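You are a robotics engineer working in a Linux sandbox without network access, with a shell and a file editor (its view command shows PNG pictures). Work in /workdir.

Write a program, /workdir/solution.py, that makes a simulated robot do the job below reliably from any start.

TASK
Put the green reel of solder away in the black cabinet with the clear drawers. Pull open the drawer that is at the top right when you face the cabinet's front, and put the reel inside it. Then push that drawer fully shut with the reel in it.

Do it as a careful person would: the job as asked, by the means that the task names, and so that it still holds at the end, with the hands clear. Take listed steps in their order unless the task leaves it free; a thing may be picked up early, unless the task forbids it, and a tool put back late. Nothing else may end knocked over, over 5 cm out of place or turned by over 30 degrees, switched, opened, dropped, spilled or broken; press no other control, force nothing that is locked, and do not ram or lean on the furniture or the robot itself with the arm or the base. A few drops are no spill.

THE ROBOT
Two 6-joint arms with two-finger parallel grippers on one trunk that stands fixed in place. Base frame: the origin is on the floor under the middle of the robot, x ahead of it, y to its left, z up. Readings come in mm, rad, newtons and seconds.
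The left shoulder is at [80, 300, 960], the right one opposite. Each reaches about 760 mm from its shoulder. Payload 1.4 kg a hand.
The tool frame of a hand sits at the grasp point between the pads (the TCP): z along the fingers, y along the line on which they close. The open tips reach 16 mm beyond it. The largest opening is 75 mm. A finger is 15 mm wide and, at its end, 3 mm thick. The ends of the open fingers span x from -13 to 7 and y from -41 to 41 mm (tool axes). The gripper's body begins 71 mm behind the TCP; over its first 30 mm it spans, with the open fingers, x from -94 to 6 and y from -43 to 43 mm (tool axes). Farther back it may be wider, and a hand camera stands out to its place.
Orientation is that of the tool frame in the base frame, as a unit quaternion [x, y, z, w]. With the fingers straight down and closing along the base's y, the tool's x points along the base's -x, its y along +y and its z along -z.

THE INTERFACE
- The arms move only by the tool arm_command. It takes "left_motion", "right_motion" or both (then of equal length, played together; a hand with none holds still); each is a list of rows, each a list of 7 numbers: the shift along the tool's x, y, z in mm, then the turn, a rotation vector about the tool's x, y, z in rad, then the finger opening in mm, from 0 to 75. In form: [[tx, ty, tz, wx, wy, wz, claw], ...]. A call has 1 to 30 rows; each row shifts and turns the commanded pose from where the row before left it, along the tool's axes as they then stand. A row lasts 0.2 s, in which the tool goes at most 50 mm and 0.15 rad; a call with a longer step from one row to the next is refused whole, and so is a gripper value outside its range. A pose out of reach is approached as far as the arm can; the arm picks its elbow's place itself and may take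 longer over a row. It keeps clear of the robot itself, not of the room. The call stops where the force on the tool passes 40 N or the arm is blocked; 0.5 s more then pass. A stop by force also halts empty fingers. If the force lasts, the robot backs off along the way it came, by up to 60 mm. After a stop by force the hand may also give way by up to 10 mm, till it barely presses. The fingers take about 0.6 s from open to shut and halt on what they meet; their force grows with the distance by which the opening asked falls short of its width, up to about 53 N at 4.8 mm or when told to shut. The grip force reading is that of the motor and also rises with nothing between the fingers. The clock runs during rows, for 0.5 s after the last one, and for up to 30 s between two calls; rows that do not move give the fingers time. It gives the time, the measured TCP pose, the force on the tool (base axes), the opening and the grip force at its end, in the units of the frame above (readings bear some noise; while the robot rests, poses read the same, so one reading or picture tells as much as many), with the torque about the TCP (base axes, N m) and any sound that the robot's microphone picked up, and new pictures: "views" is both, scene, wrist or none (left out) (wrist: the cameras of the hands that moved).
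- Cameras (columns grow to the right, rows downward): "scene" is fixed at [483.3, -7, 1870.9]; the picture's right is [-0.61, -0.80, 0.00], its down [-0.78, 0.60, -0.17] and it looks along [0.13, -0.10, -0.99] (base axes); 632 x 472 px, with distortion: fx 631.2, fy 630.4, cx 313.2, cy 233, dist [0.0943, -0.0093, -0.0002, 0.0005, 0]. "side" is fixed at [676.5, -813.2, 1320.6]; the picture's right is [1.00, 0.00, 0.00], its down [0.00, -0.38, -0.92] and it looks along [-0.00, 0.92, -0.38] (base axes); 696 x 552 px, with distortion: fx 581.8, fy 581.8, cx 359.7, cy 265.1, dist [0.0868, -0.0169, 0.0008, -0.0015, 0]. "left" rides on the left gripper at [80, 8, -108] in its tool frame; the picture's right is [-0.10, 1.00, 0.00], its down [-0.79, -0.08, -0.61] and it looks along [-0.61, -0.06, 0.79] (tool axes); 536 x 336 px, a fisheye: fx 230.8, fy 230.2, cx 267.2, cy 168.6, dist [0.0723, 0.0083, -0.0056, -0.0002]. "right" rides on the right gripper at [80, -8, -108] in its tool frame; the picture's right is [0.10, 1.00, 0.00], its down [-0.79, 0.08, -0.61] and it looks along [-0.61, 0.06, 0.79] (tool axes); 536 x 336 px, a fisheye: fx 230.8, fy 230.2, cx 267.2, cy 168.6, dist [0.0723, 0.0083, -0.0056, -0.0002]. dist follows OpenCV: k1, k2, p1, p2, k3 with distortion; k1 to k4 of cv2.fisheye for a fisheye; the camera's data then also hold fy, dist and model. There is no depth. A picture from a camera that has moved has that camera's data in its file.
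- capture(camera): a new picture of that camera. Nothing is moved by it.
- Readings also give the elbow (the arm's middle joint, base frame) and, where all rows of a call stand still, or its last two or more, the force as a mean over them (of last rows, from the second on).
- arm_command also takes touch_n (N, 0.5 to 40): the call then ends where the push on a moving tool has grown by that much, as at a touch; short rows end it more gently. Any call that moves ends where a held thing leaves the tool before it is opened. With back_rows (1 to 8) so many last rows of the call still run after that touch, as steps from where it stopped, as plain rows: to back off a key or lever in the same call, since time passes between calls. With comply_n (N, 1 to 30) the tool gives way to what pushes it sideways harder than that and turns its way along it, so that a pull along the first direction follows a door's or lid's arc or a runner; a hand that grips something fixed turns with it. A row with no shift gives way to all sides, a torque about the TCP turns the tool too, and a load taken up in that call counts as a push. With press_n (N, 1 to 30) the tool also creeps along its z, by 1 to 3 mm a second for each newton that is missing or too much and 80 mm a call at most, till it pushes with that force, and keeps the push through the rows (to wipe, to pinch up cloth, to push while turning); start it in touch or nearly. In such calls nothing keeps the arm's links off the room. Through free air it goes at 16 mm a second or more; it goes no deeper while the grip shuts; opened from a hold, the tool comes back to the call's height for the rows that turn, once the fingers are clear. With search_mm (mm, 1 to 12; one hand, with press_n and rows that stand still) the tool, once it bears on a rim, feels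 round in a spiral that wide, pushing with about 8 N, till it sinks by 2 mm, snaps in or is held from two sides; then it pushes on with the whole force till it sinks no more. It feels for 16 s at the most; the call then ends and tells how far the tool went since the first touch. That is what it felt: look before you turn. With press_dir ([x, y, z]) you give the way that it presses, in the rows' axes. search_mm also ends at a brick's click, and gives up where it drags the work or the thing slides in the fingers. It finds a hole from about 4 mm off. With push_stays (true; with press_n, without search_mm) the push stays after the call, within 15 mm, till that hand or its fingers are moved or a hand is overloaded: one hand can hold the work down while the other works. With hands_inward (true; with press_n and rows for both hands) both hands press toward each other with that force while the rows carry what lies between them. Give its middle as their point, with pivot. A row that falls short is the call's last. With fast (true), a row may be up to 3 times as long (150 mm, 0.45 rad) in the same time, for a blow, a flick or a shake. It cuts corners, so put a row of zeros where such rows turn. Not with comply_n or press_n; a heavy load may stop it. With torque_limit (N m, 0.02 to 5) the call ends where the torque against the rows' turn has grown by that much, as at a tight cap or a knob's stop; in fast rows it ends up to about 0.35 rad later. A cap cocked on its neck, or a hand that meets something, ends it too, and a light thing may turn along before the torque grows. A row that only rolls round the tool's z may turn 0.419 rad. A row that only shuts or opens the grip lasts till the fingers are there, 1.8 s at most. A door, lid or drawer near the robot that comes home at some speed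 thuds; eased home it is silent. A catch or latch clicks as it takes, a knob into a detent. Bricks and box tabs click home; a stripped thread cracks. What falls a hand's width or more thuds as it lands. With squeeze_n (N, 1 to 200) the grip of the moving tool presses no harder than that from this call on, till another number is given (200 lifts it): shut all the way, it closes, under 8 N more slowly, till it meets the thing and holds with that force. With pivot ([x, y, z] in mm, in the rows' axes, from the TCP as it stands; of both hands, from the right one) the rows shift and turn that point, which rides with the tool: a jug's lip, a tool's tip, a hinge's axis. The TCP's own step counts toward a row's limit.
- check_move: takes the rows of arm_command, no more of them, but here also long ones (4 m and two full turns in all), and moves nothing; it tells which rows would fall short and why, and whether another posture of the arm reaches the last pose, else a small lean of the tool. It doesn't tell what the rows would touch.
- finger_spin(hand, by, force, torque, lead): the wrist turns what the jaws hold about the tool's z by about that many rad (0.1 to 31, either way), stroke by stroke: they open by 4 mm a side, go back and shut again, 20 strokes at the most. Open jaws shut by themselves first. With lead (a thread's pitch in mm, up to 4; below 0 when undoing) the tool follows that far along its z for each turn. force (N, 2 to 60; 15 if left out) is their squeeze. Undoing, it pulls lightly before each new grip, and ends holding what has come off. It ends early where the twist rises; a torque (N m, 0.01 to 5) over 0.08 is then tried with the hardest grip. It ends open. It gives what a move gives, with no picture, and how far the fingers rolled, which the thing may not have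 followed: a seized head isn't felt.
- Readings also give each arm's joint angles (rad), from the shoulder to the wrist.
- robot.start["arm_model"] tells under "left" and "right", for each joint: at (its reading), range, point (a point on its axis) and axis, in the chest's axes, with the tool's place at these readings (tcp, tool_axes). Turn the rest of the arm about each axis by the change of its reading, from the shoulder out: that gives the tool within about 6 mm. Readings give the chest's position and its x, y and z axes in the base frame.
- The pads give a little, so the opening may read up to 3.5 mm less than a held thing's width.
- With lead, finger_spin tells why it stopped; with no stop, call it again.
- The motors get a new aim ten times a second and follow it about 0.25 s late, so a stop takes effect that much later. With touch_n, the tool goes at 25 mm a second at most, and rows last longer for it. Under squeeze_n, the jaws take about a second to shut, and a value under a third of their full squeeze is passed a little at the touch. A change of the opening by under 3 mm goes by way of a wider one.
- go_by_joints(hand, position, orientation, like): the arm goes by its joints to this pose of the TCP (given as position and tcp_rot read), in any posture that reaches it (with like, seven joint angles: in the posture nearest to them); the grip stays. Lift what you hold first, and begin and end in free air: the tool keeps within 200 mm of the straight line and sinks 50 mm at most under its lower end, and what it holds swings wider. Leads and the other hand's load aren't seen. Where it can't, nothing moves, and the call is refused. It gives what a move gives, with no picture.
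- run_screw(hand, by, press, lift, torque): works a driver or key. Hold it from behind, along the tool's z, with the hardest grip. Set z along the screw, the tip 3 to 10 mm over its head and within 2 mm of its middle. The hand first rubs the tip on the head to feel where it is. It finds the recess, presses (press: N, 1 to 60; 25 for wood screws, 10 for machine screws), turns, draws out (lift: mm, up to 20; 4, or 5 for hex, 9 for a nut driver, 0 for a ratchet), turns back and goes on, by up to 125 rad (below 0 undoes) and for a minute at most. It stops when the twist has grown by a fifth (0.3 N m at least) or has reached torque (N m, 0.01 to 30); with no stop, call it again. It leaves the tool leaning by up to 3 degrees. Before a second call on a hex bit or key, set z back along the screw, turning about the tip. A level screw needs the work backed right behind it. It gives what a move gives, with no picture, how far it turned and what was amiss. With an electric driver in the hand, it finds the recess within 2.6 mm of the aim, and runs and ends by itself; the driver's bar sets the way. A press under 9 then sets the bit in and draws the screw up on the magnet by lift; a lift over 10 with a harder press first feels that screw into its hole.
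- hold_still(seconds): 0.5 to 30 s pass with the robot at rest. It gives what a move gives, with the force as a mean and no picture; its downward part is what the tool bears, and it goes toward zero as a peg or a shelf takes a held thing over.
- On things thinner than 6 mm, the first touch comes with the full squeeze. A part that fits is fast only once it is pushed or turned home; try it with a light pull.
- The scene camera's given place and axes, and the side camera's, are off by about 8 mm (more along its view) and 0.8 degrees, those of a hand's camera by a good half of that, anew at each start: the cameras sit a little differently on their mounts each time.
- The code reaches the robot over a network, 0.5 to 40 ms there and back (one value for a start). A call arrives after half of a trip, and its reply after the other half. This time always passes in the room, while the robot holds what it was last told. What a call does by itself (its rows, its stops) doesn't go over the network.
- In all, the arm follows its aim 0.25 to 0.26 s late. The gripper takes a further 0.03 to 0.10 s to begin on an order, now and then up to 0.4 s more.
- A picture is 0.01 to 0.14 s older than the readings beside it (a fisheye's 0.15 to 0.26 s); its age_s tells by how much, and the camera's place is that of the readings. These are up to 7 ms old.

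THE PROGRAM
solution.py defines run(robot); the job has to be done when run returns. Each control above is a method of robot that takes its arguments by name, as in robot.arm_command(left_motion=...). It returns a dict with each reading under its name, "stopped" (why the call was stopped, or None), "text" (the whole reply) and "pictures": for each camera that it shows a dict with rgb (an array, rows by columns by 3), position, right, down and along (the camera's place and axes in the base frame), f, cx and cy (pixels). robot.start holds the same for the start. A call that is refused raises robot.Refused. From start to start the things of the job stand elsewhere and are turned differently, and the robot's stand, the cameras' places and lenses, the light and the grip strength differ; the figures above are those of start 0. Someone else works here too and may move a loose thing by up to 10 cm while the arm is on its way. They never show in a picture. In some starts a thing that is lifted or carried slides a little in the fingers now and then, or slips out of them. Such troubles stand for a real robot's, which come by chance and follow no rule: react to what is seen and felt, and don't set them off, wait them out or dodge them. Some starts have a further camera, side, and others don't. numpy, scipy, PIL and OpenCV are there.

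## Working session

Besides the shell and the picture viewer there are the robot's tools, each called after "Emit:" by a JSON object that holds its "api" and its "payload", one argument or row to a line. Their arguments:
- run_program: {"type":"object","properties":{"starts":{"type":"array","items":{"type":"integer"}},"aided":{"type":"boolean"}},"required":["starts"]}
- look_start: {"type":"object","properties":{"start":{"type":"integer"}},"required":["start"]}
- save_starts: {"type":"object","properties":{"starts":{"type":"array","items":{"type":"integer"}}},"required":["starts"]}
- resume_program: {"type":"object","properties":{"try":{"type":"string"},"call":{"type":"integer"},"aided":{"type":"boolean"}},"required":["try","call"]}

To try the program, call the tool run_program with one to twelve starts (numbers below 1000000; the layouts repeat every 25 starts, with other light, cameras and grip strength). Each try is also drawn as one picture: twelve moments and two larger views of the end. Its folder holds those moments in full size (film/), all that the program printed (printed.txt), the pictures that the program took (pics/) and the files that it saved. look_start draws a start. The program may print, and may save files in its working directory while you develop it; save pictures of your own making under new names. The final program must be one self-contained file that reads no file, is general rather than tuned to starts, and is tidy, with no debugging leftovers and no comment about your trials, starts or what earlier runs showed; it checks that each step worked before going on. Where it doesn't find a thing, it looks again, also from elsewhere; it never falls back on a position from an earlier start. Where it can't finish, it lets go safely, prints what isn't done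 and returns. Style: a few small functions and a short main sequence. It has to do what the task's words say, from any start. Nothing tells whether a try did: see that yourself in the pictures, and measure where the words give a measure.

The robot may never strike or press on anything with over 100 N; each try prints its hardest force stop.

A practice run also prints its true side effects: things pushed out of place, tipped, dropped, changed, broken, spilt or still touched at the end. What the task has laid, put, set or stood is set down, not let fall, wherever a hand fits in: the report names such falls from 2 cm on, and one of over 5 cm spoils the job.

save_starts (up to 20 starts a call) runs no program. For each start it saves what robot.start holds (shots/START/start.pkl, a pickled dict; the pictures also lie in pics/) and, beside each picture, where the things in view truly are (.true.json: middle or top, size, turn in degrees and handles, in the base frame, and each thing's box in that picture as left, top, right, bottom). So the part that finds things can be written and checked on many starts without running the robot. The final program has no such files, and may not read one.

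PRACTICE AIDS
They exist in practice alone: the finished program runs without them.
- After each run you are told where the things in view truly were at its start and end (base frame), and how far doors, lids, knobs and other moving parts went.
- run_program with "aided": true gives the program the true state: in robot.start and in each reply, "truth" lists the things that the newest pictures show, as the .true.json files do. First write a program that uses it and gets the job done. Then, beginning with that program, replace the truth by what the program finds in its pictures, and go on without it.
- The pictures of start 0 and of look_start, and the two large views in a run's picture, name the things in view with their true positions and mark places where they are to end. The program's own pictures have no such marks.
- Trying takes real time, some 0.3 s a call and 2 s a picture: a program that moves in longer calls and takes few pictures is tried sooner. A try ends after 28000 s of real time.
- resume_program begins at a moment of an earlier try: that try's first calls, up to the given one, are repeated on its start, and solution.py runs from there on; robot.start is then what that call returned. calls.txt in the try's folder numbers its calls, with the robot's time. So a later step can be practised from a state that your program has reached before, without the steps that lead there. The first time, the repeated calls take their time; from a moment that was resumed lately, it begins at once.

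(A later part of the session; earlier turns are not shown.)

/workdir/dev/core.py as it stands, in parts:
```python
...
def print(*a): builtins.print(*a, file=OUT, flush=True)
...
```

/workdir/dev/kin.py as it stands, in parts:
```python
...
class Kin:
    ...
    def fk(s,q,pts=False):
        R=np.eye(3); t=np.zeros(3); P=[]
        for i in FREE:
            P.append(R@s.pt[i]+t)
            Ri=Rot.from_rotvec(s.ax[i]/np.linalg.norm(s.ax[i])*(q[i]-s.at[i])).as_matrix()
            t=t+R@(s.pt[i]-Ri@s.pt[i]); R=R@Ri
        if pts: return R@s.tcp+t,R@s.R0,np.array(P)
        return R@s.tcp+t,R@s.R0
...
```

View /workdir/runs/007_start0/film.png

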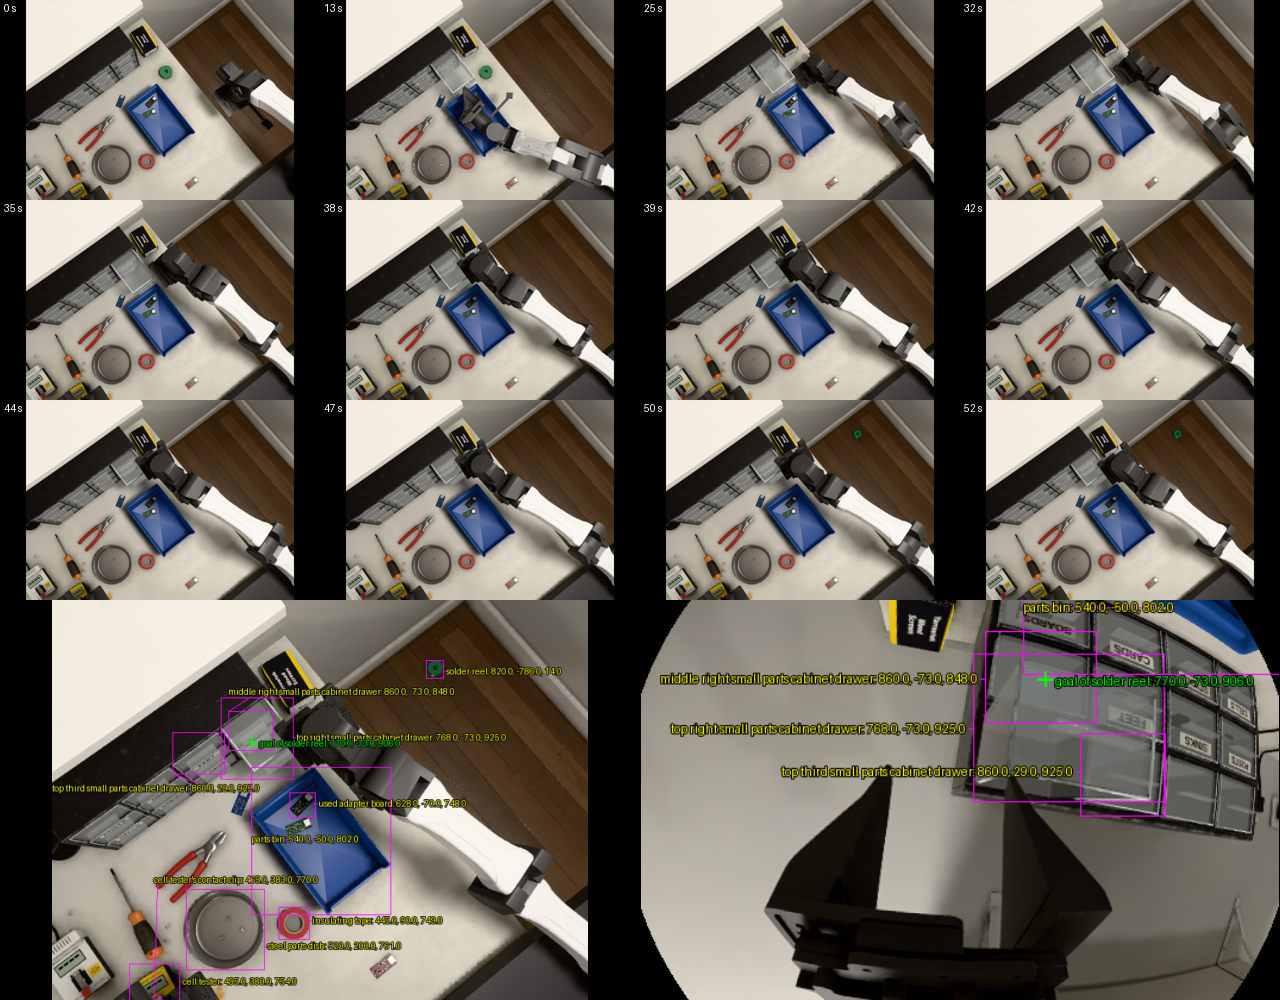

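```bash
cd /workdir; ls; ls dev runs; cat dev/core.py
```

```text
dev
pics
runs
shots
solution.py
start0
tab.py
dev:
base0.py
cam.py
core.py
fing.pkl
fing0.py
grid0.py
kin.py
mont.py
opt.py

runs:
002_start1
004_start0
005_start0
006_start0
006_start3
007_start0
007_start3
import numpy as np
import cv2
from scipy import ndimage
from scipy.optimize import least_squares
from scipy.spatial.transform import Rotation

UP = np.array([0.0, 0.0, 1.0])
PITCH_Y, PITCH_Z = 102.0, 77.5
FRONT_W, FRONT_H = 95.0, 70.0

def turn(vector):
    return Rotation.from_rotvec(vector).as_matrix()

def turn_between(a, b):
    return Rotation.from_matrix(b @ a.T).as_rotvec()

def tool_axes(heading, tilt, roll=0.0):
    return (Rotation.from_euler("ZY", [heading, -tilt], degrees=True).as_matrix()
            @ np.diag([-1.0, 1.0, -1.0]) @ turn(np.radians(roll) * UP))

class View:
    def __init__(self, picture):
        self.data = picture
        self.rgb = picture["rgb"].astype(np.float32)
        self.grey = ndimage.gaussian_filter(self.rgb.mean(2), 0.6)
        self.log = np.log(self.grey + 8)
        self.p = np.array(picture["position"], float)
        self.R = np.array([picture["right"], picture["down"], picture["along"]], float).T

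    def pixels(self, points, shift=np.zeros(6)):
        shift = np.asarray(shift, float)
        c = (points - self.p - shift[..., None, :3]) @ (turn(shift[..., 3:]) @ self.R)
        d, k = self.data, self.data["dist"]
        r = np.hypot(c[..., 0], c[..., 1]) + 1e-9
        if d["model"] == "fisheye":
            a = np.arctan2(r, c[..., 2])
            bent = a * np.polyval([k[3], k[2], k[1], k[0], 1], a * a)
        else:
            a = r / np.maximum(c[..., 2], 0.3 * r)
            bent = a * np.polyval([k[4], k[1], k[0], 1], a * a)
        return c[..., :2] * (bent / r)[..., None] * [d["f"], d["fy"]] + [d["cx"], d["cy"]]

def sample(image, pixels):
    return ndimage.map_coordinates(image, [pixels[..., 1], pixels[..., 0]], order=1, cval=np.nan)

def search(score, spread, first=1500, rounds=8):
    rng = np.random.default_rng(0)
    spread = np.array(spread, float)
    trials = rng.normal(size=(first, len(spread))) * spread
    for _ in range(rounds):
        best = trials[np.argsort(-score(trials))[:30]]
        spread *= 0.6
        trials = np.r_[best, np.repeat(best, 12, 0) + rng.normal(size=(360, len(spread))) * spread]
    return best[0]

def edge_normals(view, points, along, light, shift):
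    at = view.pixels(points, shift)
    t = view.pixels(points + along, shift) - at
    n = np.c_[t[:, 1], -t[:, 0]] / np.linalg.norm(t, axis=1)[:, None]
    return at, n * np.sign(((view.pixels(points + light, shift) - at) * n).sum(1))[:, None]

def fit_edges(view, points, along, light, shift, spread, image=None, least=12):
    image = view.grey if image is None else image
    for reach in (4, 3, 2):
        at, n = edge_normals(view, points, along, light, shift)
        steps = np.arange(-reach, reach + 0.1, 0.2)
        line = at[:, None] + steps[:, None] * n[:, None]
        rise = np.nan_to_num(sample(image, line + 0.75 * n[:, None]) - sample(image, line - 0.75 * n[:, None]))
        peak = rise.argmax(1)
        seen = (rise.max(1) > least) & (peak > 0) & (peak < len(steps) - 1)
        found = at + steps[peak][:, None] * n
        def misses(s):
            return ((view.pixels(points, s) - found) * n).sum(1)
        shift = least_squares(lambda s: np.r_[misses(s)[seen] / 0.6, s / spread], shift, loss="soft_l1", x_scale=spread).x
    return shift, seen & (np.abs(misses(shift)) < 1.0)

FINGER_EDGES = [([8.45, 6.2, -14.2], [8.67, 18.45, -44.3], 1, 10),
                ([-2.5, -1.17, 12.1], [-36.3, 0.56, -25.0], -1, 10),
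                ([8.23, 1.55, 12.1], [8.21, 4.54, -3.9], 1, 5)]

def finger_outline(gap):
    rows = []
    for side in (1, -1):
        for a, b, outward, count in FINGER_EDGES:
            for point in np.linspace(a, b, count):
                rows.append(np.array([point + [0, gap / 2, 0], np.subtract(b, a) / 30, [0, outward, 0]]) * [1, side, 1])
    return np.swapaxes(rows, 0, 1)

def mount_from_fingers(view, gap):
    points, along, light = finger_outline(gap)
    _, n = edge_normals(view, points, along, light, np.zeros(6))
    def score(shifts):
        at = view.pixels(points, shifts)
        return np.nansum(np.clip(sample(view.log, at + 2 * n) - sample(view.log, at - 2 * n), -0.1, 0.7), -1)
    spread = np.array([4, 4, 4, 0.004, 0.004, 0.004])
    shift, seen = fit_edges(view, points, along, light, search(score, spread, 3000), spread)
    return shift, seen.mean()

def front_outlines(opened=0.0):
    rows = []
    for col in range(4):
        for row in range(3):
            middle = np.array([-opened * (col == row == 0), col * PITCH_Y, -row * PITCH_Z])
            for side in (1, -1):
                for t in np.linspace(-0.4, 0.4, 7):
                    rows.append([middle + [0, side * FRONT_W / 2, t * FRONT_H], [0, 0, 1], [0, -side, 0]])
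                    rows.append([middle + [0, t * FRONT_W, side * FRONT_H / 2], [0, 1, 0], [0, 0, -side]])
    return np.swapaxes(rows, 0, 1)

def fit_fronts(view, origin, axes, spread, skip=0):
    points, along, light = front_outlines()[:, skip:] @ axes.T
    points = points + origin
    bars = ndimage.gaussian_filter(ndimage.minimum_filter(view.log, 3), 1)
    def score(shifts):
        contrast = (sample(view.log, view.pixels((points + 10 * light)[::3], shifts))
                    - sample(bars, view.pixels((points - 3.5 * light)[::3], shifts)))
        return np.nansum(np.clip(contrast, -0.2, 0.8), -1)
    return fit_edges(view, points, along, light, search(score, spread, 3000), spread)

REEL_R, REEL_H, FLANGE = 27.0, 28.0, 2.0

def greenness(view):
    r, g, b = np.moveaxis(ndimage.gaussian_filter(view.rgb, (0.6, 0.6, 0)), 2, 0)
    return 255 * np.clip(np.minimum(g - r, 2 * (g - b)) / (g + 15), 0, 0.5)

def reel_outline(top, camera):
    angles = np.linspace(0, 2 * np.pi, 40, endpoint=False)
    out = np.c_[np.cos(angles), np.sin(angles), 0 * angles]
    towards = (camera - top) * [1, 1, 0]
    facing = out @ towards / np.linalg.norm(towards)
    near = facing > 0.3
    points = np.r_[top + REEL_R * out - FLANGE * UP * (facing > 0)[:, None], top + REEL_R * out[near] - REEL_H * UP]
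    out = np.r_[out, out[near]]
    return points, np.cross(UP, out), -out

def fit_reel(view, top, spread):
    green = greenness(view)
    points, along, light = reel_outline(top, view.p)
    _, n = edge_normals(view, points, along, light, np.zeros(6))
    soft = ndimage.gaussian_filter(green, 1.0)
    def score(shifts):
        at = view.pixels(points, shifts)
        return np.nansum(sample(soft, at + 2 * n) - sample(soft, at - 2 * n), -1)
    shift, seen = fit_edges(view, points, along, light, search(score, spread, 3000), spread, green)
    return shift, seen

class Hand:
    def __init__(self, robot, name):
        self.robot, self.name = robot, name
        self.offset, self.twist = np.zeros(3), np.eye(3)
        self.take(robot.start)
        self.aim, self.grip = (self.read_p, self.read_R), 75.0
        view = View(robot.start["pictures"][name])
        view.p, view.R = self.read_R.T @ (view.p - self.read_p), self.read_R.T @ view.R
        shift, q = mount_from_fingers(view, self.gap)
        self.mount = view.p + shift[:3], turn(shift[3:]) @ view.R
        print('mount', self.mount[0], q)

    def take(self, reply):
        LOG.append(reply)
        self.reply = reply
        self.read_p = np.array(reply[self.name + "_position"], float)
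        self.read_R = Rotation.from_quat(reply[self.name + "_tcp_rot"]).as_matrix()
        self.gap = reply[self.name + "_finger_gap"]
        self.force = np.array(reply[self.name + "_force"], float)

    @property
    def p(self): return self.read_p + self.offset
    @property
    def R(self): return self.twist @ self.read_R

    def step(self, shift=np.zeros(3), spin=np.zeros(3), grip=None, speed=30.0, rest=0, tag='', **options):
        self.grip = self.grip if grip is None else float(grip)
        p, R = self.aim
        count = int(max(1, np.ceil(np.linalg.norm(shift) / speed), np.ceil(np.linalg.norm(spin) / 0.13)))
        rows = [[*(turn(spin * k / count) @ R).T @ shift / count, *R.T @ spin / count, self.grip] for k in range(count)]
        rows = np.array(rows + [[0] * 6 + [self.grip]] * rest).tolist()
        self.aim = p + shift, turn(spin) @ R
        ok = True
        for k in range(0, len(rows), 30):
            self.take(self.robot.arm_command(**{self.name + "_motion": rows[k:k + 30]}, **options))
            if self.reply["stopped"] or "out of reach" in self.reply["text"]:
                print('   !!', self.reply["stopped"], [l for l in self.reply["text"].split('\n') if 'reach' in l])
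                self.aim = self.read_p, self.read_R
                ok = False
                break
        r = self.reply
        print(f'  {tag} t', r['time'], 'p', self.p, 'lag', self.aim[0] - self.read_p, 'f', self.force, 'gap', self.gap, 'q', np.degrees(r[self.name + '_joint angles']).round()[[0, 1, 3, 4, 5, 6]], [l for l in r['text'].split('\n') if 'sound' in l or 'heard' in l], [t['now'] for t in r.get('truth', []) if t['name'] == 'top right small parts cabinet drawer'], [(t['centre'], t['tilt']) for t in r.get('truth', []) if t['name'] == 'solder reel'])
        return ok

    def go(self, p, R, within=None, **options):
        ok = self.step(p - self.p, turn_between(self.R, R), **options)
        for _ in range(5 if within else 0):
            if not ok or np.linalg.norm(p - self.p) < within:
                break
            ok = self.step(p - self.p, turn_between(self.R, R), tag='fix')
        return ok

    def view(self):
        r = self.robot.capture(camera=self.name)
        view = View(r["pictures"][self.name])
        view.p, view.R = self.p + self.R @ self.mount[0], self.R @ self.mount[1]
        LOG.append(dict(r, view=(view.p, view.R), hand=(self.p, self.R), read=(self.read_p, self.read_R), gap=self.gap))
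        return view

    def locate(self, origin, axes, spread, skip=0):
        view = self.view()
        shift, seen = fit_fronts(view, origin, axes, np.repeat(spread, 3), skip)
        R = turn(shift[3:]) @ self.R
        p = view.p + shift[:3] - R @ self.mount[0]
        self.offset, self.twist = p - self.read_p, R @ self.read_R.T
        LOG[-1]['fit'] = shift
        print('locate', seen.sum(), 'offset', self.offset, 'twist', np.degrees(Rotation.from_matrix(self.twist).as_rotvec()), 'in cab', axes.T @ (self.p - origin))

    def sight_reel(self, top, spread):
        view = self.view()
        shift, seen = fit_reel(view, top, np.repeat(spread, 3))
        R = turn(shift[3:]) @ self.R
        p = view.p + shift[:3] - R @ self.mount[0]
        self.offset, self.twist = p - self.read_p, R @ self.read_R.T
        LOG[-1]['reelfit'] = shift, top
        print('reel', seen.sum(), len(seen), 'offset', self.offset, 'twist', np.degrees(Rotation.from_matrix(self.twist).as_rotvec()), 'in tool', self.R.T @ (top - self.p))

import pickle, builtins
OUT = open('out.txt', 'w')
def print(*a): builtins.print(*a, file=OUT, flush=True)
LOG = []
np.set_printoptions(precision=1, suppress=True, linewidth=200)
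def save(): pickle.dump(LOG, open('log.pkl', 'wb'))
def truth(r, name):
    return next((t for t in r['truth'] if t['name'] == name), None)
def true_cabinet(robot):
    t = truth(robot.start, 'top right small parts cabinet drawer')
    yaw = np.degrees(np.arctan2(-t['axis'][1], -t['axis'][0])); axes = turn(np.radians(yaw) * UP)
    return np.array(t['handles'][0]) + axes @ [10, 0, -5.5], axes, yaw
```

```bash
cd /workdir; cat dev/kin.py; cat dev/opt.py; cat dev/mont.py; cat dev/cam.py; cat tab.py; diff dev/core.py solution.py
```

```text
import numpy as np, pickle
from scipy.spatial.transform import Rotation as Rot
from scipy.optimize import least_squares
FREE=[0,1,3,4,5,6]
class Kin:
    def __init__(s,start,hand):
        m=start['arm_model'][hand]
        s.at=np.array(m['at']); s.rng=np.array(m['range']); s.pt=np.array(m['point'])+start['chest position']; s.ax=np.array(m['axis'])
        s.tcp=np.array(m['tcp'])+start['chest position']; s.R0=Rot.from_matrix(np.array(m['tool_axes']).T).as_matrix()
    def fk(s,q,pts=False):
        R=np.eye(3); t=np.zeros(3); P=[]
        for i in FREE:
            P.append(R@s.pt[i]+t)
            Ri=Rot.from_rotvec(s.ax[i]/np.linalg.norm(s.ax[i])*(q[i]-s.at[i])).as_matrix()
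            t=t+R@(s.pt[i]-Ri@s.pt[i]); R=R@Ri
        if pts: return R@s.tcp+t,R@s.R0,np.array(P)
        return R@s.tcp+t,R@s.R0
    def ik(s,p,R,q0=None):
        q=np.array(s.at if q0 is None else q0,float)
        def res(x):
            q[FREE]=x; pp,RR=s.fk(q)
            return np.r_[pp-p,200*Rot.from_matrix(R.T@RR).as_rotvec()]
        r=least_squares(res,np.clip(q[FREE],s.rng[FREE,0]+1e-3,s.rng[FREE,1]-1e-3),bounds=(s.rng[FREE,0],s.rng[FREE,1]))
        q[FREE]=r.x
        return q.copy(),np.linalg.norm(r.fun)
def tool(yaw,tilt,roll=0):
    """tilt from straight down toward heading yaw; degrees"""
    D=np.diag([-1.,1,-1])
    return Rot.from_euler('ZY',[yaw,-tilt],degrees=True).as_matrix()@D@Rot.from_euler('z',roll,degrees=True).as_matrix()
if __name__=='__main__':
    np.set_printoptions(precision=2,suppress=True)
    st=pickle.load(open('../shots/0/start.pkl','rb'))
    K={h:Kin(st,h) for h in ['left','right']}
    print(K['right'].fk(K['right'].at))
    for name,h,ax in [('A',(777,-73,941),0),('B',(777,-173,941),0),('C',(710,-106,941),-45)]:
        u=np.array([np.cos(np.radians(ax)),np.sin(np.radians(ax)),0])
        for hand in K:
            for dy in [0,15,30,45,-15]:
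                for roll in [90,-90]:
                    out=[]
                    for d in [0,170]:
                        q,e=K[hand].ik(np.array(h)-u*(d+10),tool(ax+dy,90,roll)); out.append((round(e,1),np.degrees(q[FREE]).round()))
                    if out[0][0]<5: print(name,hand,dy,roll,out)
import numpy as np,pickle,itertools
from kin import *
st=pickle.load(open('../shots/0/start.pkl','rb')); K=Kin(st,'right')
def hand_pts(gap):
    P=[]
    for z in np.arange(16,-60,-2.):
        t=np.interp(z,[-56,-44,-14,-4,16],[22,19,6.5,4.6,3]); xm=np.interp(z,[-50,-40,-25,0,16],[-94,-55,-36,-15,-5])
        for s in (1,-1):
            for x in np.linspace(xm,8,6):
                P+=[[x,s*(gap/2+t),z],[x,s*gap/2,z]]
    for x in np.linspace(-94,6,11):
        for y in np.linspace(-43,43,9): P+=[[x,y,-71],[x,y,-62]]
    for x in np.linspace(-14,80,12): P.append([x,-8,-112])
    for d in itertools.product((-13,13),repeat=3): P.append(np.array([80,-8,-108])+d)
    return np.array(P,float)
def box_dist(P,lo,hi):
    d=np.maximum(np.array(lo)-P,P-np.array(hi)); return np.linalg.norm(np.maximum(d,0),axis=-1)+np.minimum(d.max(-1),0)
# cabinet frame; rim at +35, floor -29.5
OB=[([-126,-46.5,-35],[-123,46.5,35]),([-126,44,-35],[20,46.5,35]),([-126,-46.5,-35],[20,-44,35]),([0,-55,37],[160,360,44])]
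def solid(P):
    # distance to the walls, treating all that lies below the rim and outside the hollow as solid near the drawer
    inside=np.minimum(np.minimum(44-abs(P[...,1]),P[...,0]+123),99)
    d=np.where(P[...,2]>35,np.hypot(np.maximum(inside,0),P[...,2]-35),np.where(inside>0,inside,np.maximum(inside,P[...,2]-35)))
    d=np.where((P[...,0]<-150)|(abs(P[...,1])>60),99,d)
    return np.minimum(d,box_dist(P,*OB[3]))
H=hand_pts(57)
a=np.linspace(0,6.28,16); REEL=np.r_[np.c_[27*np.cos(a),27*np.sin(a),0*a],np.c_[27*np.cos(a),27*np.sin(a),0*a-27]]
GP=np.array([0,0,6.])
def reach(p,R):
    # wrist distance from the shoulder
    w=p+R@[-44,0,-169]; r=np.hypot(w[0]-60,w[1]+300); u=np.array([w[0]-60,w[1]+300,0])/r
    z=R[:,2]; zp=z-(z@np.cross([0,0,1],u))*np.cross([0,0,1],u); zp/=np.linalg.norm(zp)
    w4=w-71*zp
    return np.linalg.norm(w4-(np.array([60,-300,960])+20*u))
for name,O,yaw in [('A',(787,-73,935.5),0),('B',(787,-173,935.5),0),('C',(717,-113,935.5),-45)]:
    A=Rot.from_euler('z',yaw,degrees=True).as_matrix(); res=[]
    for hd in (range(-10,41,5) if yaw==0 else range(10,121,10)):
      for tilt in range(36,72,3):
        for roll in (-20,-10,0,10,20):
          R=tool(hd,tilt,roll); Q=(H-GP)@R.T
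          for X in range(-92,-20,6):
            c=np.array([X,0,10.]); 
            if reach(O+A@(c-R@GP+[0,0,12]),A@Rot.from_rotvec(np.radians(-3.5)*np.array([-np.sin(np.radians(hd)),np.cos(np.radians(hd)),0])).as_matrix()@R)>508: continue
            for Y in (-12,-8,-4,0,4,8,12):
                Z=np.arange(50,-4,-2.); d=solid(Q[None]+np.c_[0*Z+X,0*Z+Y,Z][:,None]).min(1)
                bad=np.nonzero(d<1)[0]; z=Z[bad[0]-1] if len(bad) else Z[-1]
                if len(bad) and bad[0]==0: continue
                res.append((z-27+29.5,hd,tilt,roll,X,Y))
    res.sort(); print(name,res[:6]); print('  roll0',[r for r in res if r[3]==0][:8])
import sys
from PIL import Image, ImageDraw
import numpy as np
def mont(files,out,cols=3,scale=1.0,gamma=1.0):
    ims=[Image.open(f).convert('RGB') for f in files]
    w=int(max(i.width for i in ims)*scale); h=int(max(i.height for i in ims)*scale)
    W=Image.new('RGB',(w*cols,h*((len(ims)+cols-1)//cols)))
    for k,(f,i) in enumerate(zip(files,ims)):
        i=i.resize((int(i.width*scale),int(i.height*scale)),Image.LANCZOS)
        if gamma!=1: i=Image.fromarray((255*(np.asarray(i)/255.)**gamma).astype('uint8'))
        ImageDraw.Draw(i).text((4,4),'/'.join(f.split('/')[-3:]),fill=(255,255,0))
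        W.paste(i,((k%cols)*w,(k//cols)*h))
    W.save(out)
if __name__=='__main__':
    mont(sys.argv[4:],'/workdir/pics/z.png',int(sys.argv[1]),float(sys.argv[2]),float(sys.argv[3]))
import numpy as np, cv2
def project(pic,P,pose=None):
    P=np.asarray(P,float)
    if pose is None: pose=(np.array(pic['position']),np.array([pic['right'],pic['down'],pic['along']]).T)
    c=(P-pose[0])@pose[1]
    k=pic['dist']
    if pic['model']=='fisheye':
        r=np.hypot(c[...,0],c[...,1])+1e-9; t=np.arctan2(r,c[...,2]); t2=t*t
        s=t*(1+t2*(k[0]+t2*(k[1]+t2*(k[2]+t2*k[3]))))/r
        x,y=c[...,0]*s,c[...,1]*s
    else:
        x,y=c[...,0]/c[...,2],c[...,1]/c[...,2]; r2=x*x+y*y
        s=1+r2*(k[0]+r2*(k[1]+r2*k[4]))
        x,y=x*s+2*k[2]*x*y+k[3]*(r2+2*x*x),y*s+k[2]*(r2+2*y*y)+2*k[3]*x*y
    return np.stack([pic['f']*x+pic['cx'],pic['fy']*y+pic['cy']],-1)
import json,glob,pickle,numpy as np
for s in range(40):
    T={}
    for f in glob.glob(f'shots/{s}/pics/*.true.json'):
        for t in json.load(open(f))['things']: T[t['name']]=t
    d=pickle.load(open(f'shots/{s}/start.pkl','rb'))
    dr=[t for n,t in T.items() if 'drawer' in n]
    r=T.get('solder reel'); b=T.get('parts bin')
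    print(s,[(t.get('centre',t),t.get('handles'),t.get('axis')) for t in dr], r and (r.get('centre',r),r.get('size'),r.get('tilt')), b and (b.get('centre'),b.get('yaw')), d['pictures']['scene']['position'], 'side' in d['pictures'])
235a236,281
> def run(robot):
>     O, A, yaw = true_cabinet(robot)
>     top = np.array(truth(robot.start, 'solder reel')['centre']) + 14 * UP
>     h = Hand(robot, 'right')
>     d, roll = (10, -90) if yaw > -20 else (30, 90)
>     R = tool_axes(yaw + d, 90, roll)
>     h.go(np.array([520, -280, 1000.]), tool_axes(0, 65))
>     h.go(O + A @ [-130, 0, 25], R, grip=30)
>     h.locate(O, A, [15, .05])
>     h.go(O + A @ [-60, 0, 5.5], R, within=3)
>     h.locate(O, A, [6, .02])
>     h.go(O + A @ [-22, 0, 5.5], R, within=2)
>     h.step(grip=0, rest=4)
>     h.step(A @ [-130, 0, 0], speed=15)
>     h.step(grip=30, rest=3)
>     h.step(A @ [-40, 0, 0])
>     h.step(A @ [0, -130, 60])
>     R = tool_axes(15, 46)
>     h.go(top + [-60, -16, 170], R, grip=72)
>     h.twist = np.eye(3); h.offset = np.array([0, 0, -12.])
>     h.go(top + [-30, -8, 70], R)
>     h.sight_reel(top, [15, .002])
>     GP = np.array([0, 0, 5.])
>     h.go(top + [-10, -3, 25] - R @ GP, R, within=3)
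>     h.sight_reel(top, [5, .002])
>     h.go(top - UP - R @ GP, R, within=2)
>     h.sight_reel(top, [5, .002])
>     h.go(top - UP - R @ GP, R, within=1.5)
>     h.sight_reel(top, [5, .002])
>     robot.capture(camera='side')
>     h.step(grip=0, rest=6, views='both', squeeze_n=25)
>     h.step(40 * UP, views='both')
>     h.step(np.array([-40, -25, 240.]), views='both')
>     hd, tilt, X, Y = (5, 57, -80, 3) if yaw > -20 else (75, 51, -62, 5)
>     R = tool_axes(yaw + hd, tilt)
>     h.go(O + A @ [X, Y, 85], R, views='both')
>     h.locate(O, A, [10, .04], 28)
>     h.go(O + A @ [X, Y, 75] - R @ GP, R, within=2, views='both')
>     h.locate(O, A, [5, .02], 28)
>     h.go(O + A @ [X, Y, 60] - R @ GP, R, within=2, views='both')
>     for k in range(8):
>         h.step(-8 * UP, speed=4, rest=2, views='both')
>         robot.capture(camera='side')
>     h.step(grip=60, rest=4, views='both')
>     h.step(90 * UP, speed=15, views='both')
>     save()
```

```bash
cd /workdir; python3 dev/mont.py 2 1.0 0.8 shots/0/pics/000_scene.png shots/3/pics/000_scene.png start0/pics/000_side.png shots/0/pics/000_right.png; ls shots/0/pics shots/3/pics; python3 -c "
import pickle,numpy as np
st=pickle.load(open('shots/0/start.pkl','rb'))
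print(st.keys()); print(st['arm_model']['right']); print(st['text'])
"; cat shots/3/pics/000_scene.true.json | head -c 3000
```

```text
shots/0/pics:
000_left.json
000_left.png
000_left.true.json
000_right.json
000_right.png
000_right.true.json
000_scene.json
000_scene.png
000_scene.true.json
000_side.json
000_side.png
000_side.true.json

shots/3/pics:
000_left.json
000_left.png
000_left.true.json
000_right.json
000_right.png
000_right.true.json
000_scene.json
000_scene.png
000_scene.true.json
000_side.json
000_side.png
000_side.true.json
dict_keys(['stopped', 'text', 'time', 'left_position', 'left_tcp_rot', 'left_force', 'left_torque', 'left_finger_gap', 'left_grasp_force', 'left_joint angles', 'left_elbow', 'right_position', 'right_tcp_rot', 'right_force', 'right_torque', 'right_finger_gap', 'right_grasp_force', 'right_joint angles', 'right_elbow', 'chest position', 'chest axes', 'pictures', 'arm_model'])
{'at': [0.00349, 0.46391, 0.0, 1.62612, 1.04074, 1.57708, -0.00646], 'range': [[-2.58309, 3.01942], [-1.53589, 2.05949], [0.0, 0.0], [0.03491, 3.05433], [-1.53589, 1.53589], [0.03491, 3.10669], [-2.05949, 2.05949]], 'point': [[60.0, -300.0, -40.9], [80.0, -299.9, 0.0], [80.0, -299.9, 0.0], [198.1, -299.5, 236.1], [440.6, -298.6, 166.6], [480.9, -298.5, 93.0], [441.8, -298.9, 57.3]], 'axis': [[0.0, 0.0, 1.0], [-0.0036, 1.0, 0.0], [0.0, 0.0, 0.0], [-0.0036, 1.0, 0.0], [-0.0036, 1.0, 0.0], [-0.9999, -0.0036, -0.0107], [0.0107, -0.0062, -0.9999]], 'slides': [False, False, False, False, False, False, False], 'tcp': [399.2, -300.1, -74.2], 'tool_axes': [[-0.9999, -0.01, -0.0106], [-0.01, 0.9999, -0.0063], [0.0107, -0.0062, -0.9999]]}
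time: 0.0
left_position: [396.9, 297.3, 886.9]
left_tcp_rot: [0.005, 1.0, -0.004, 0.0]
left_force: [0.3, -0.5, 0.1]
left_torque: [0.02, -0.01, -0.01]
left_finger_gap: 75.1
left_grasp_force: 0.0
left_joint angles: [0.005, 0.464, 0.0, 1.623, 1.054, 1.562, -0.005]
left_elbow: [196.9, 300.6, 1197.6]
right_position: [399.1, -300.1, 886.0]
right_tcp_rot: [-0.005, 1.0, -0.003, 0.005]
right_force: [0.3, 0.5, -0.3]
right_torque: [-0.01, -0.04, 0.02]
right_finger_gap: 75.1
right_grasp_force: 0.1
right_joint angles: [0.003, 0.464, 0.0, 1.627, 1.04, 1.578, -0.007]
right_elbow: [196.5, -298.4, 1196.6]
chest position: [0.0, -0.1, 959.9]
chest axes: [[1.0, 0.0, 0.0], [0.0, 1.0, 0.0], [0.0, 0.0, 1.0]]
{"time_s": 0.0, "things": [{"name": "top right small parts cabinet drawer", "centre": [769.0, -165.0, 925.0], "handles": [[710.0, -106.0, 941.0]], "moves": "slides", "axis": [-0.71, 0.71, 0.0], "now": 0.0, "shut_open": [0.0, 125.0], "box": [180, 156, 248, 189]}, {"name": "solder reel", "centre": [566.0, -127.0, 754.0], "size": [54.0, 54.0, 28.0], "yaw": 168.0, "tilt": 0, "foot_top_z": [740.0, 768.0], "box": [295, 214, 326, 246]}, {"name": "top right small parts cabinet drawer inside", "top": [770.0, -166.0, 906.0], "size": [88.0, 145.0], "yaw": -135.0}, {"name": "used adapter board", "centre": [403.0, 304.0, 744.0], "size": [52.0, 24.0, 8.0], "yaw": -135.0, "tilt": 0, "foot_top_z": [740.0, 747.0]}, {"name": "insulating tape", "centre": [590.0, 244.0, 749.0], "size": [62.0, 62.0, 19.0], "yaw": -135.0, "tilt": 0, "foot_top_z": [740.0, 759.0], "box": [182, 400, 221, 440]}, {"name": "pencil", "centre": [580.0, 481.0, 744.0], "size": [172.0, 8.0, 8.0], "yaw": -135.0, "tilt": 0, "foot_top_z": [740.0, 748.0]}, {"name": "parts bin", "centre": [559.0, 78.0, 802.0], "size": [150.0, 235.0, 125.0], "yaw":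 -135.0, "tilt": 0, "foot_top_z": [740.0, 865.0], "handles": [[478.0, 159.0, 805.0]], "box": [188, 250, 326, 427]}, {"name": "box of wood screws", "centre": [668.0, -251.0, 766.0], "size": [112.0, 72.0, 52.0], "yaw": -51.0, "tilt": 0, "foot_top_z": [740.0, 792.0], "box": [265, 107, 316, 179]}, {"name": "steel parts dish", "centre": [721.0, 269.0, 761.0], "size": [150.0, 146.0, 42.0], "yaw": -135.0, "tilt": 0, "foot_top_z": [740.0, 782.0], "box": [71, 352, 166, 450]}, {"name": "used adapter board", "centre": [608.0, 49.0, 748.0], "size": [52.0, 24.0, 8.0], "yaw": -149.0, "tilt": 0, "foot_top_z": [744.0, 751.0], "box": [230, 302, 261, 318]}, {"name": "used adapter board", "centre": [607.0, 1.0, 748.0], "size": [52.0, 24.0, 8.0], "yaw": -127.0, "tilt": 0, "foot_top_z": [744.0, 751.0], "box": [242, 273, 274, 298]}, {"name": "middle right small parts cabinet drawer", "centre": [769.0, -165.0, 848.0], "handles": [[710.0, -106.0, 864.0]], "moves": "slides", "axis": [-0.71, 0.71, 0.0], "now": 0.0, "shut_open": [0.0, 125.0], "box": [192, 171, 253, 201]}, {"name": "small circuit board", "centre": [748.0, -144.0, 755.0], "size": [42.0, 30.0, 7.0], "yaw": -128.0, "tilt": 0, "foot_top_z": [752.0, 759.0]}, {"name": "bottom right small parts cabinet drawer", "centre": [769.0, -165.0, 770.0], "handles": [[710.0, -106.0, 786.0]], "moves": "slides", "axis": [-0.71, 0.71, 0.0], "now": 0.0, "shut_open": [0.0, 125.0], "box": [201, 184, 257, 210]}, {"name": "tester's TEST key", "centre": [800.0, 412.0, 764.0], "handles": [[800.0, 412.0, 765.0]], "moves": "slides", "axis": [0.0, 0.0, -1.0], "now": -0.0, "shut_open": [0.0, 2.0], "box": [30, 456, 40, 466]}, {"name": "pliers", "centre": [803.0, 156.0, 748.0], "size": [173.0, 40.0, 16.0], "yaw": -126.0, "tilt": 1, "foot_top_z": [738.0, 757.0], "handles":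 [[833.0, 184.0, 747.0]], "box": [72, 285, 161, 349]}]}
```

View /workdir/pics/z.png

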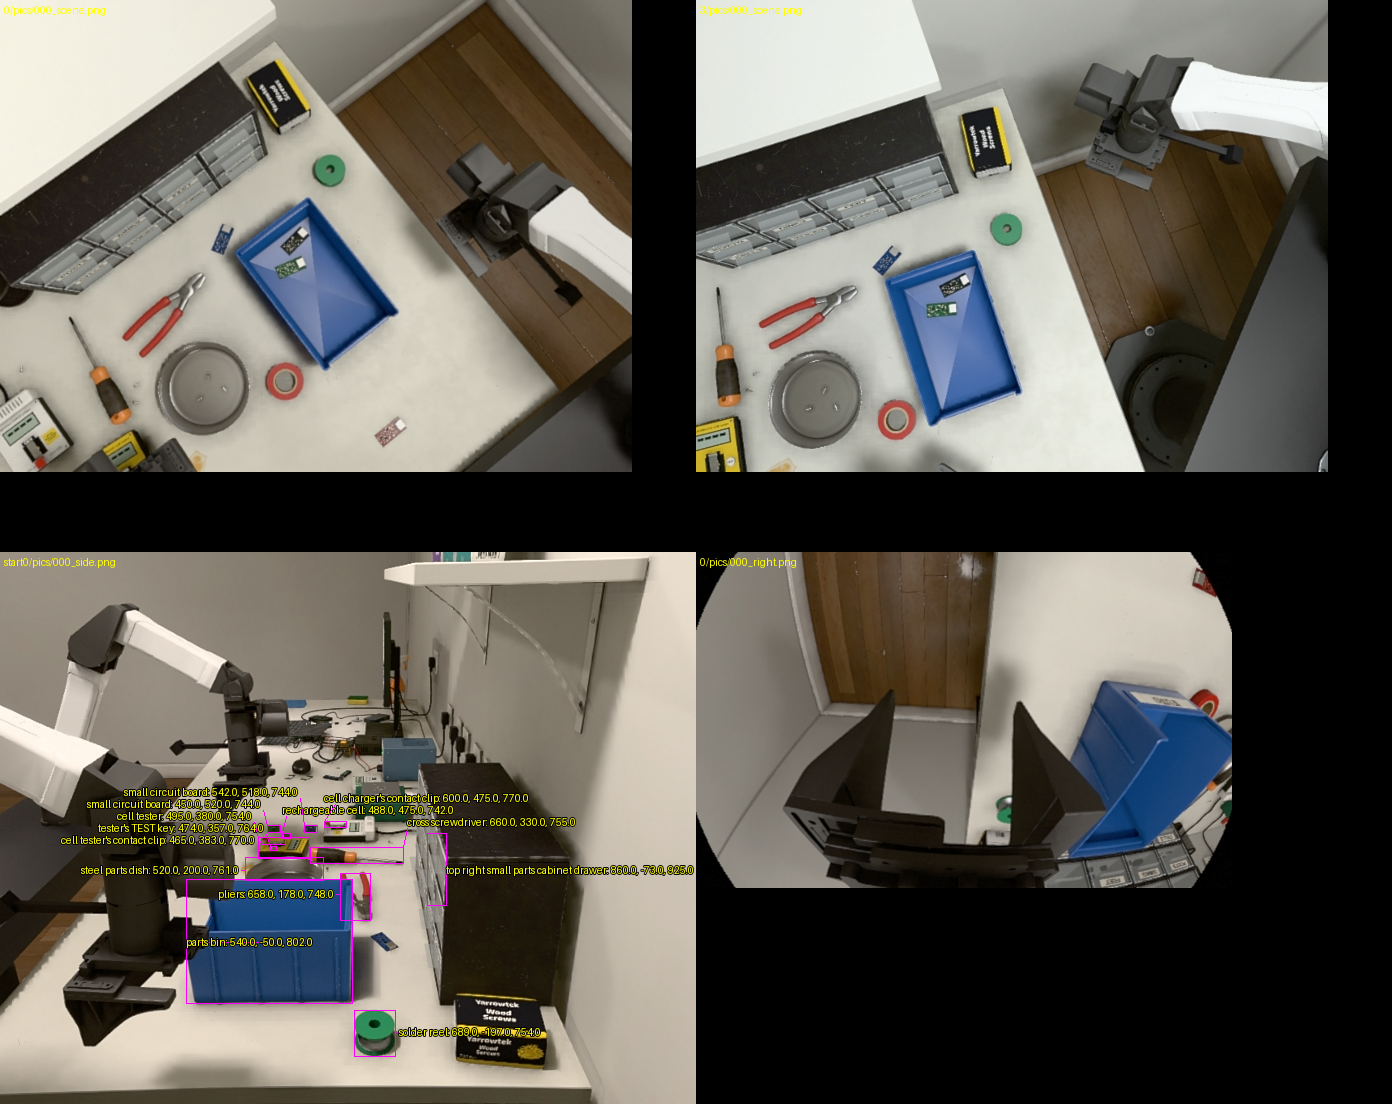

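```bash
cd /workdir; cat > dev/reach0.py <<'E'
import pickle,numpy as np,sys
sys.path.insert(0,'dev')
from kin import *
np.set_printoptions(precision=1,suppress=True,linewidth=200)
for run in ['007_start0','007_start3','006_start0']:
    L=pickle.load(open(f'runs/{run}/log.pkl','rb')); st=L[0]; K=Kin(st,'right')
    for r in L:
        if 'right_position' not in r: continue
        q=np.array(r['right_joint angles']); p,R,P=K.fk(q,True)
        l=[l for l in r['text'].split('\n') if 'reach' in l]
        if l or np.degrees(q[3])<30: print(run,r['time'],np.degrees(q[3]).round(1),np.linalg.norm(P[3]-P[1]).round(1),p-r['right_position'],l)
for s in range(0,40,4):
    st=pickle.load(open(f'shots/{s}/start.pkl','rb')); print(st['chest position'],st['right_position'],st['arm_model']['right']['point'][:2])
E
python3 dev/reach0.py
```

```text
007_start0 34.2 19.0 515.7 [-0.1 -0.4 -0.1] ["right hand out of reach, approached as far as the arm can: row 9 (row 9: the arm can't take that pose from this posture; short by 10.0 mm and 0.0 rad)"]
007_start0 35.3 19.4 515.6 [-0.2  0.4 -0.3] ['right hand out of reach, approached as far as the arm can: row 3 (row 3: the arm is stretched; short by 19.0 mm and 0.035 rad)']
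007_start0 36.6 24.7 513.9 [-0.1 -0.7 -0.8] ['right hand out of reach, approached as far as the arm can: row 3 (row 3: the arm is stretched; short by 14.0 mm and 0.017 rad)']
007_start0 37.6 24.5 514.0 [-0.2  0.5 -0.1] ['right hand out of reach, approached as far as the arm can: row 1 (row 1: the arm is stretched; short by 18.0 mm and 0.017 rad)']
007_start0 38.9 29.3 511.5 [0.  0.  0.5] []
007_start0 51.9 17.1 516.0 [ 0.2 -0.2  0. ] ['right hand out of reach, approached as far as the arm can: row 6 (row 6: the arm is stretched; short by 15.0 mm and 0.0 rad)']
007_start3 38.2 17.7 515.9 [-0.  -0.5 -0.1] ['right hand out of reach, approached as far as the arm can: row 5 (row 5: the arm is stretched; short by 11.0 mm and 0.017 rad)']
007_start3 39.1 18.2 515.8 [-0.6  0.1  0.1] ['right hand out of reach, approached as far as the arm can: row 1 (row 1: the arm is stretched; short by 16.0 mm and 0.017 rad)']
007_start3 40.4 17.9 515.9 [-0.4  0.3 -0.5] []
007_start3 41.1 17.9 515.9 [-0.2  0.4  0.2] ['right hand out of reach, approached as far as the arm can: row 1 (row 1: the arm is stretched; short by 6.0 mm and 0.017 rad)']
007_start3 42.5 28.8 511.8 [-0.5  0.1 -0.9] []
007_start3 55.6 16.6 516.0 [-0.3  0.2  0.8] ['right hand out of reach, approached as far as the arm can: row 5 (row 5: the arm is stretched; short by 7.0 mm and 0.0 rad)']
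[0.0, -0.1, 959.9] [399.1, -300.1, 886.0] [[60.0, -300.0, -40.9], [80.0, -299.9, 0.0]]
[-0.0, 0.0, 960.0] [396.3, -297.4, 884.2] [[60.0, -300.0, -40.9], [80.0, -299.9, 0.0]]
[-0.1, 0.1, 960.2] [397.6, -303.0, 884.5] [[60.0, -300.0, -40.9], [80.0, -300.1, 0.0]]
[0.1, 0.1, 960.0] [397.7, -297.4, 884.5] [[60.0, -300.0, -40.9], [80.0, -299.9, 0.0]]
[-0.0, 0.1, 960.0] [398.7, -297.6, 884.8] [[60.0, -300.0, -40.9], [80.0, -299.9, 0.0]]
[-0.1, -0.1, 960.0] [393.7, -301.0, 884.6] [[60.0, -300.0, -40.9], [80.0, -300.1, 0.0]]
[-0.0, -0.2, 960.2] [393.8, -300.9, 884.8] [[60.0, -300.0, -40.9], [80.0, -300.1, 0.0]]
[-0.1, -0.0, 960.0] [397.4, -299.9, 885.5] [[60.0, -300.0, -40.9], [80.0, -299.9, 0.0]]
[-0.1, -0.0, 960.0] [396.1, -297.4, 883.9] [[60.0, -300.0, -40.9], [80.0, -299.9, 0.0]]
[0.4, -0.0, 960.0] [396.9, -303.0, 884.4] [[60.0, -300.0, -40.9], [80.0, -300.1, 0.0]]
```

```bash
cd /workdir; python3 dev/mont.py 4 0.62 0.8 $(for s in 1 2 4 5 6 7 8 9 10 11 12 13 14 15 16 17; do echo shots/$s/pics/000_scene.png; done)
```

```text
(no output)
```

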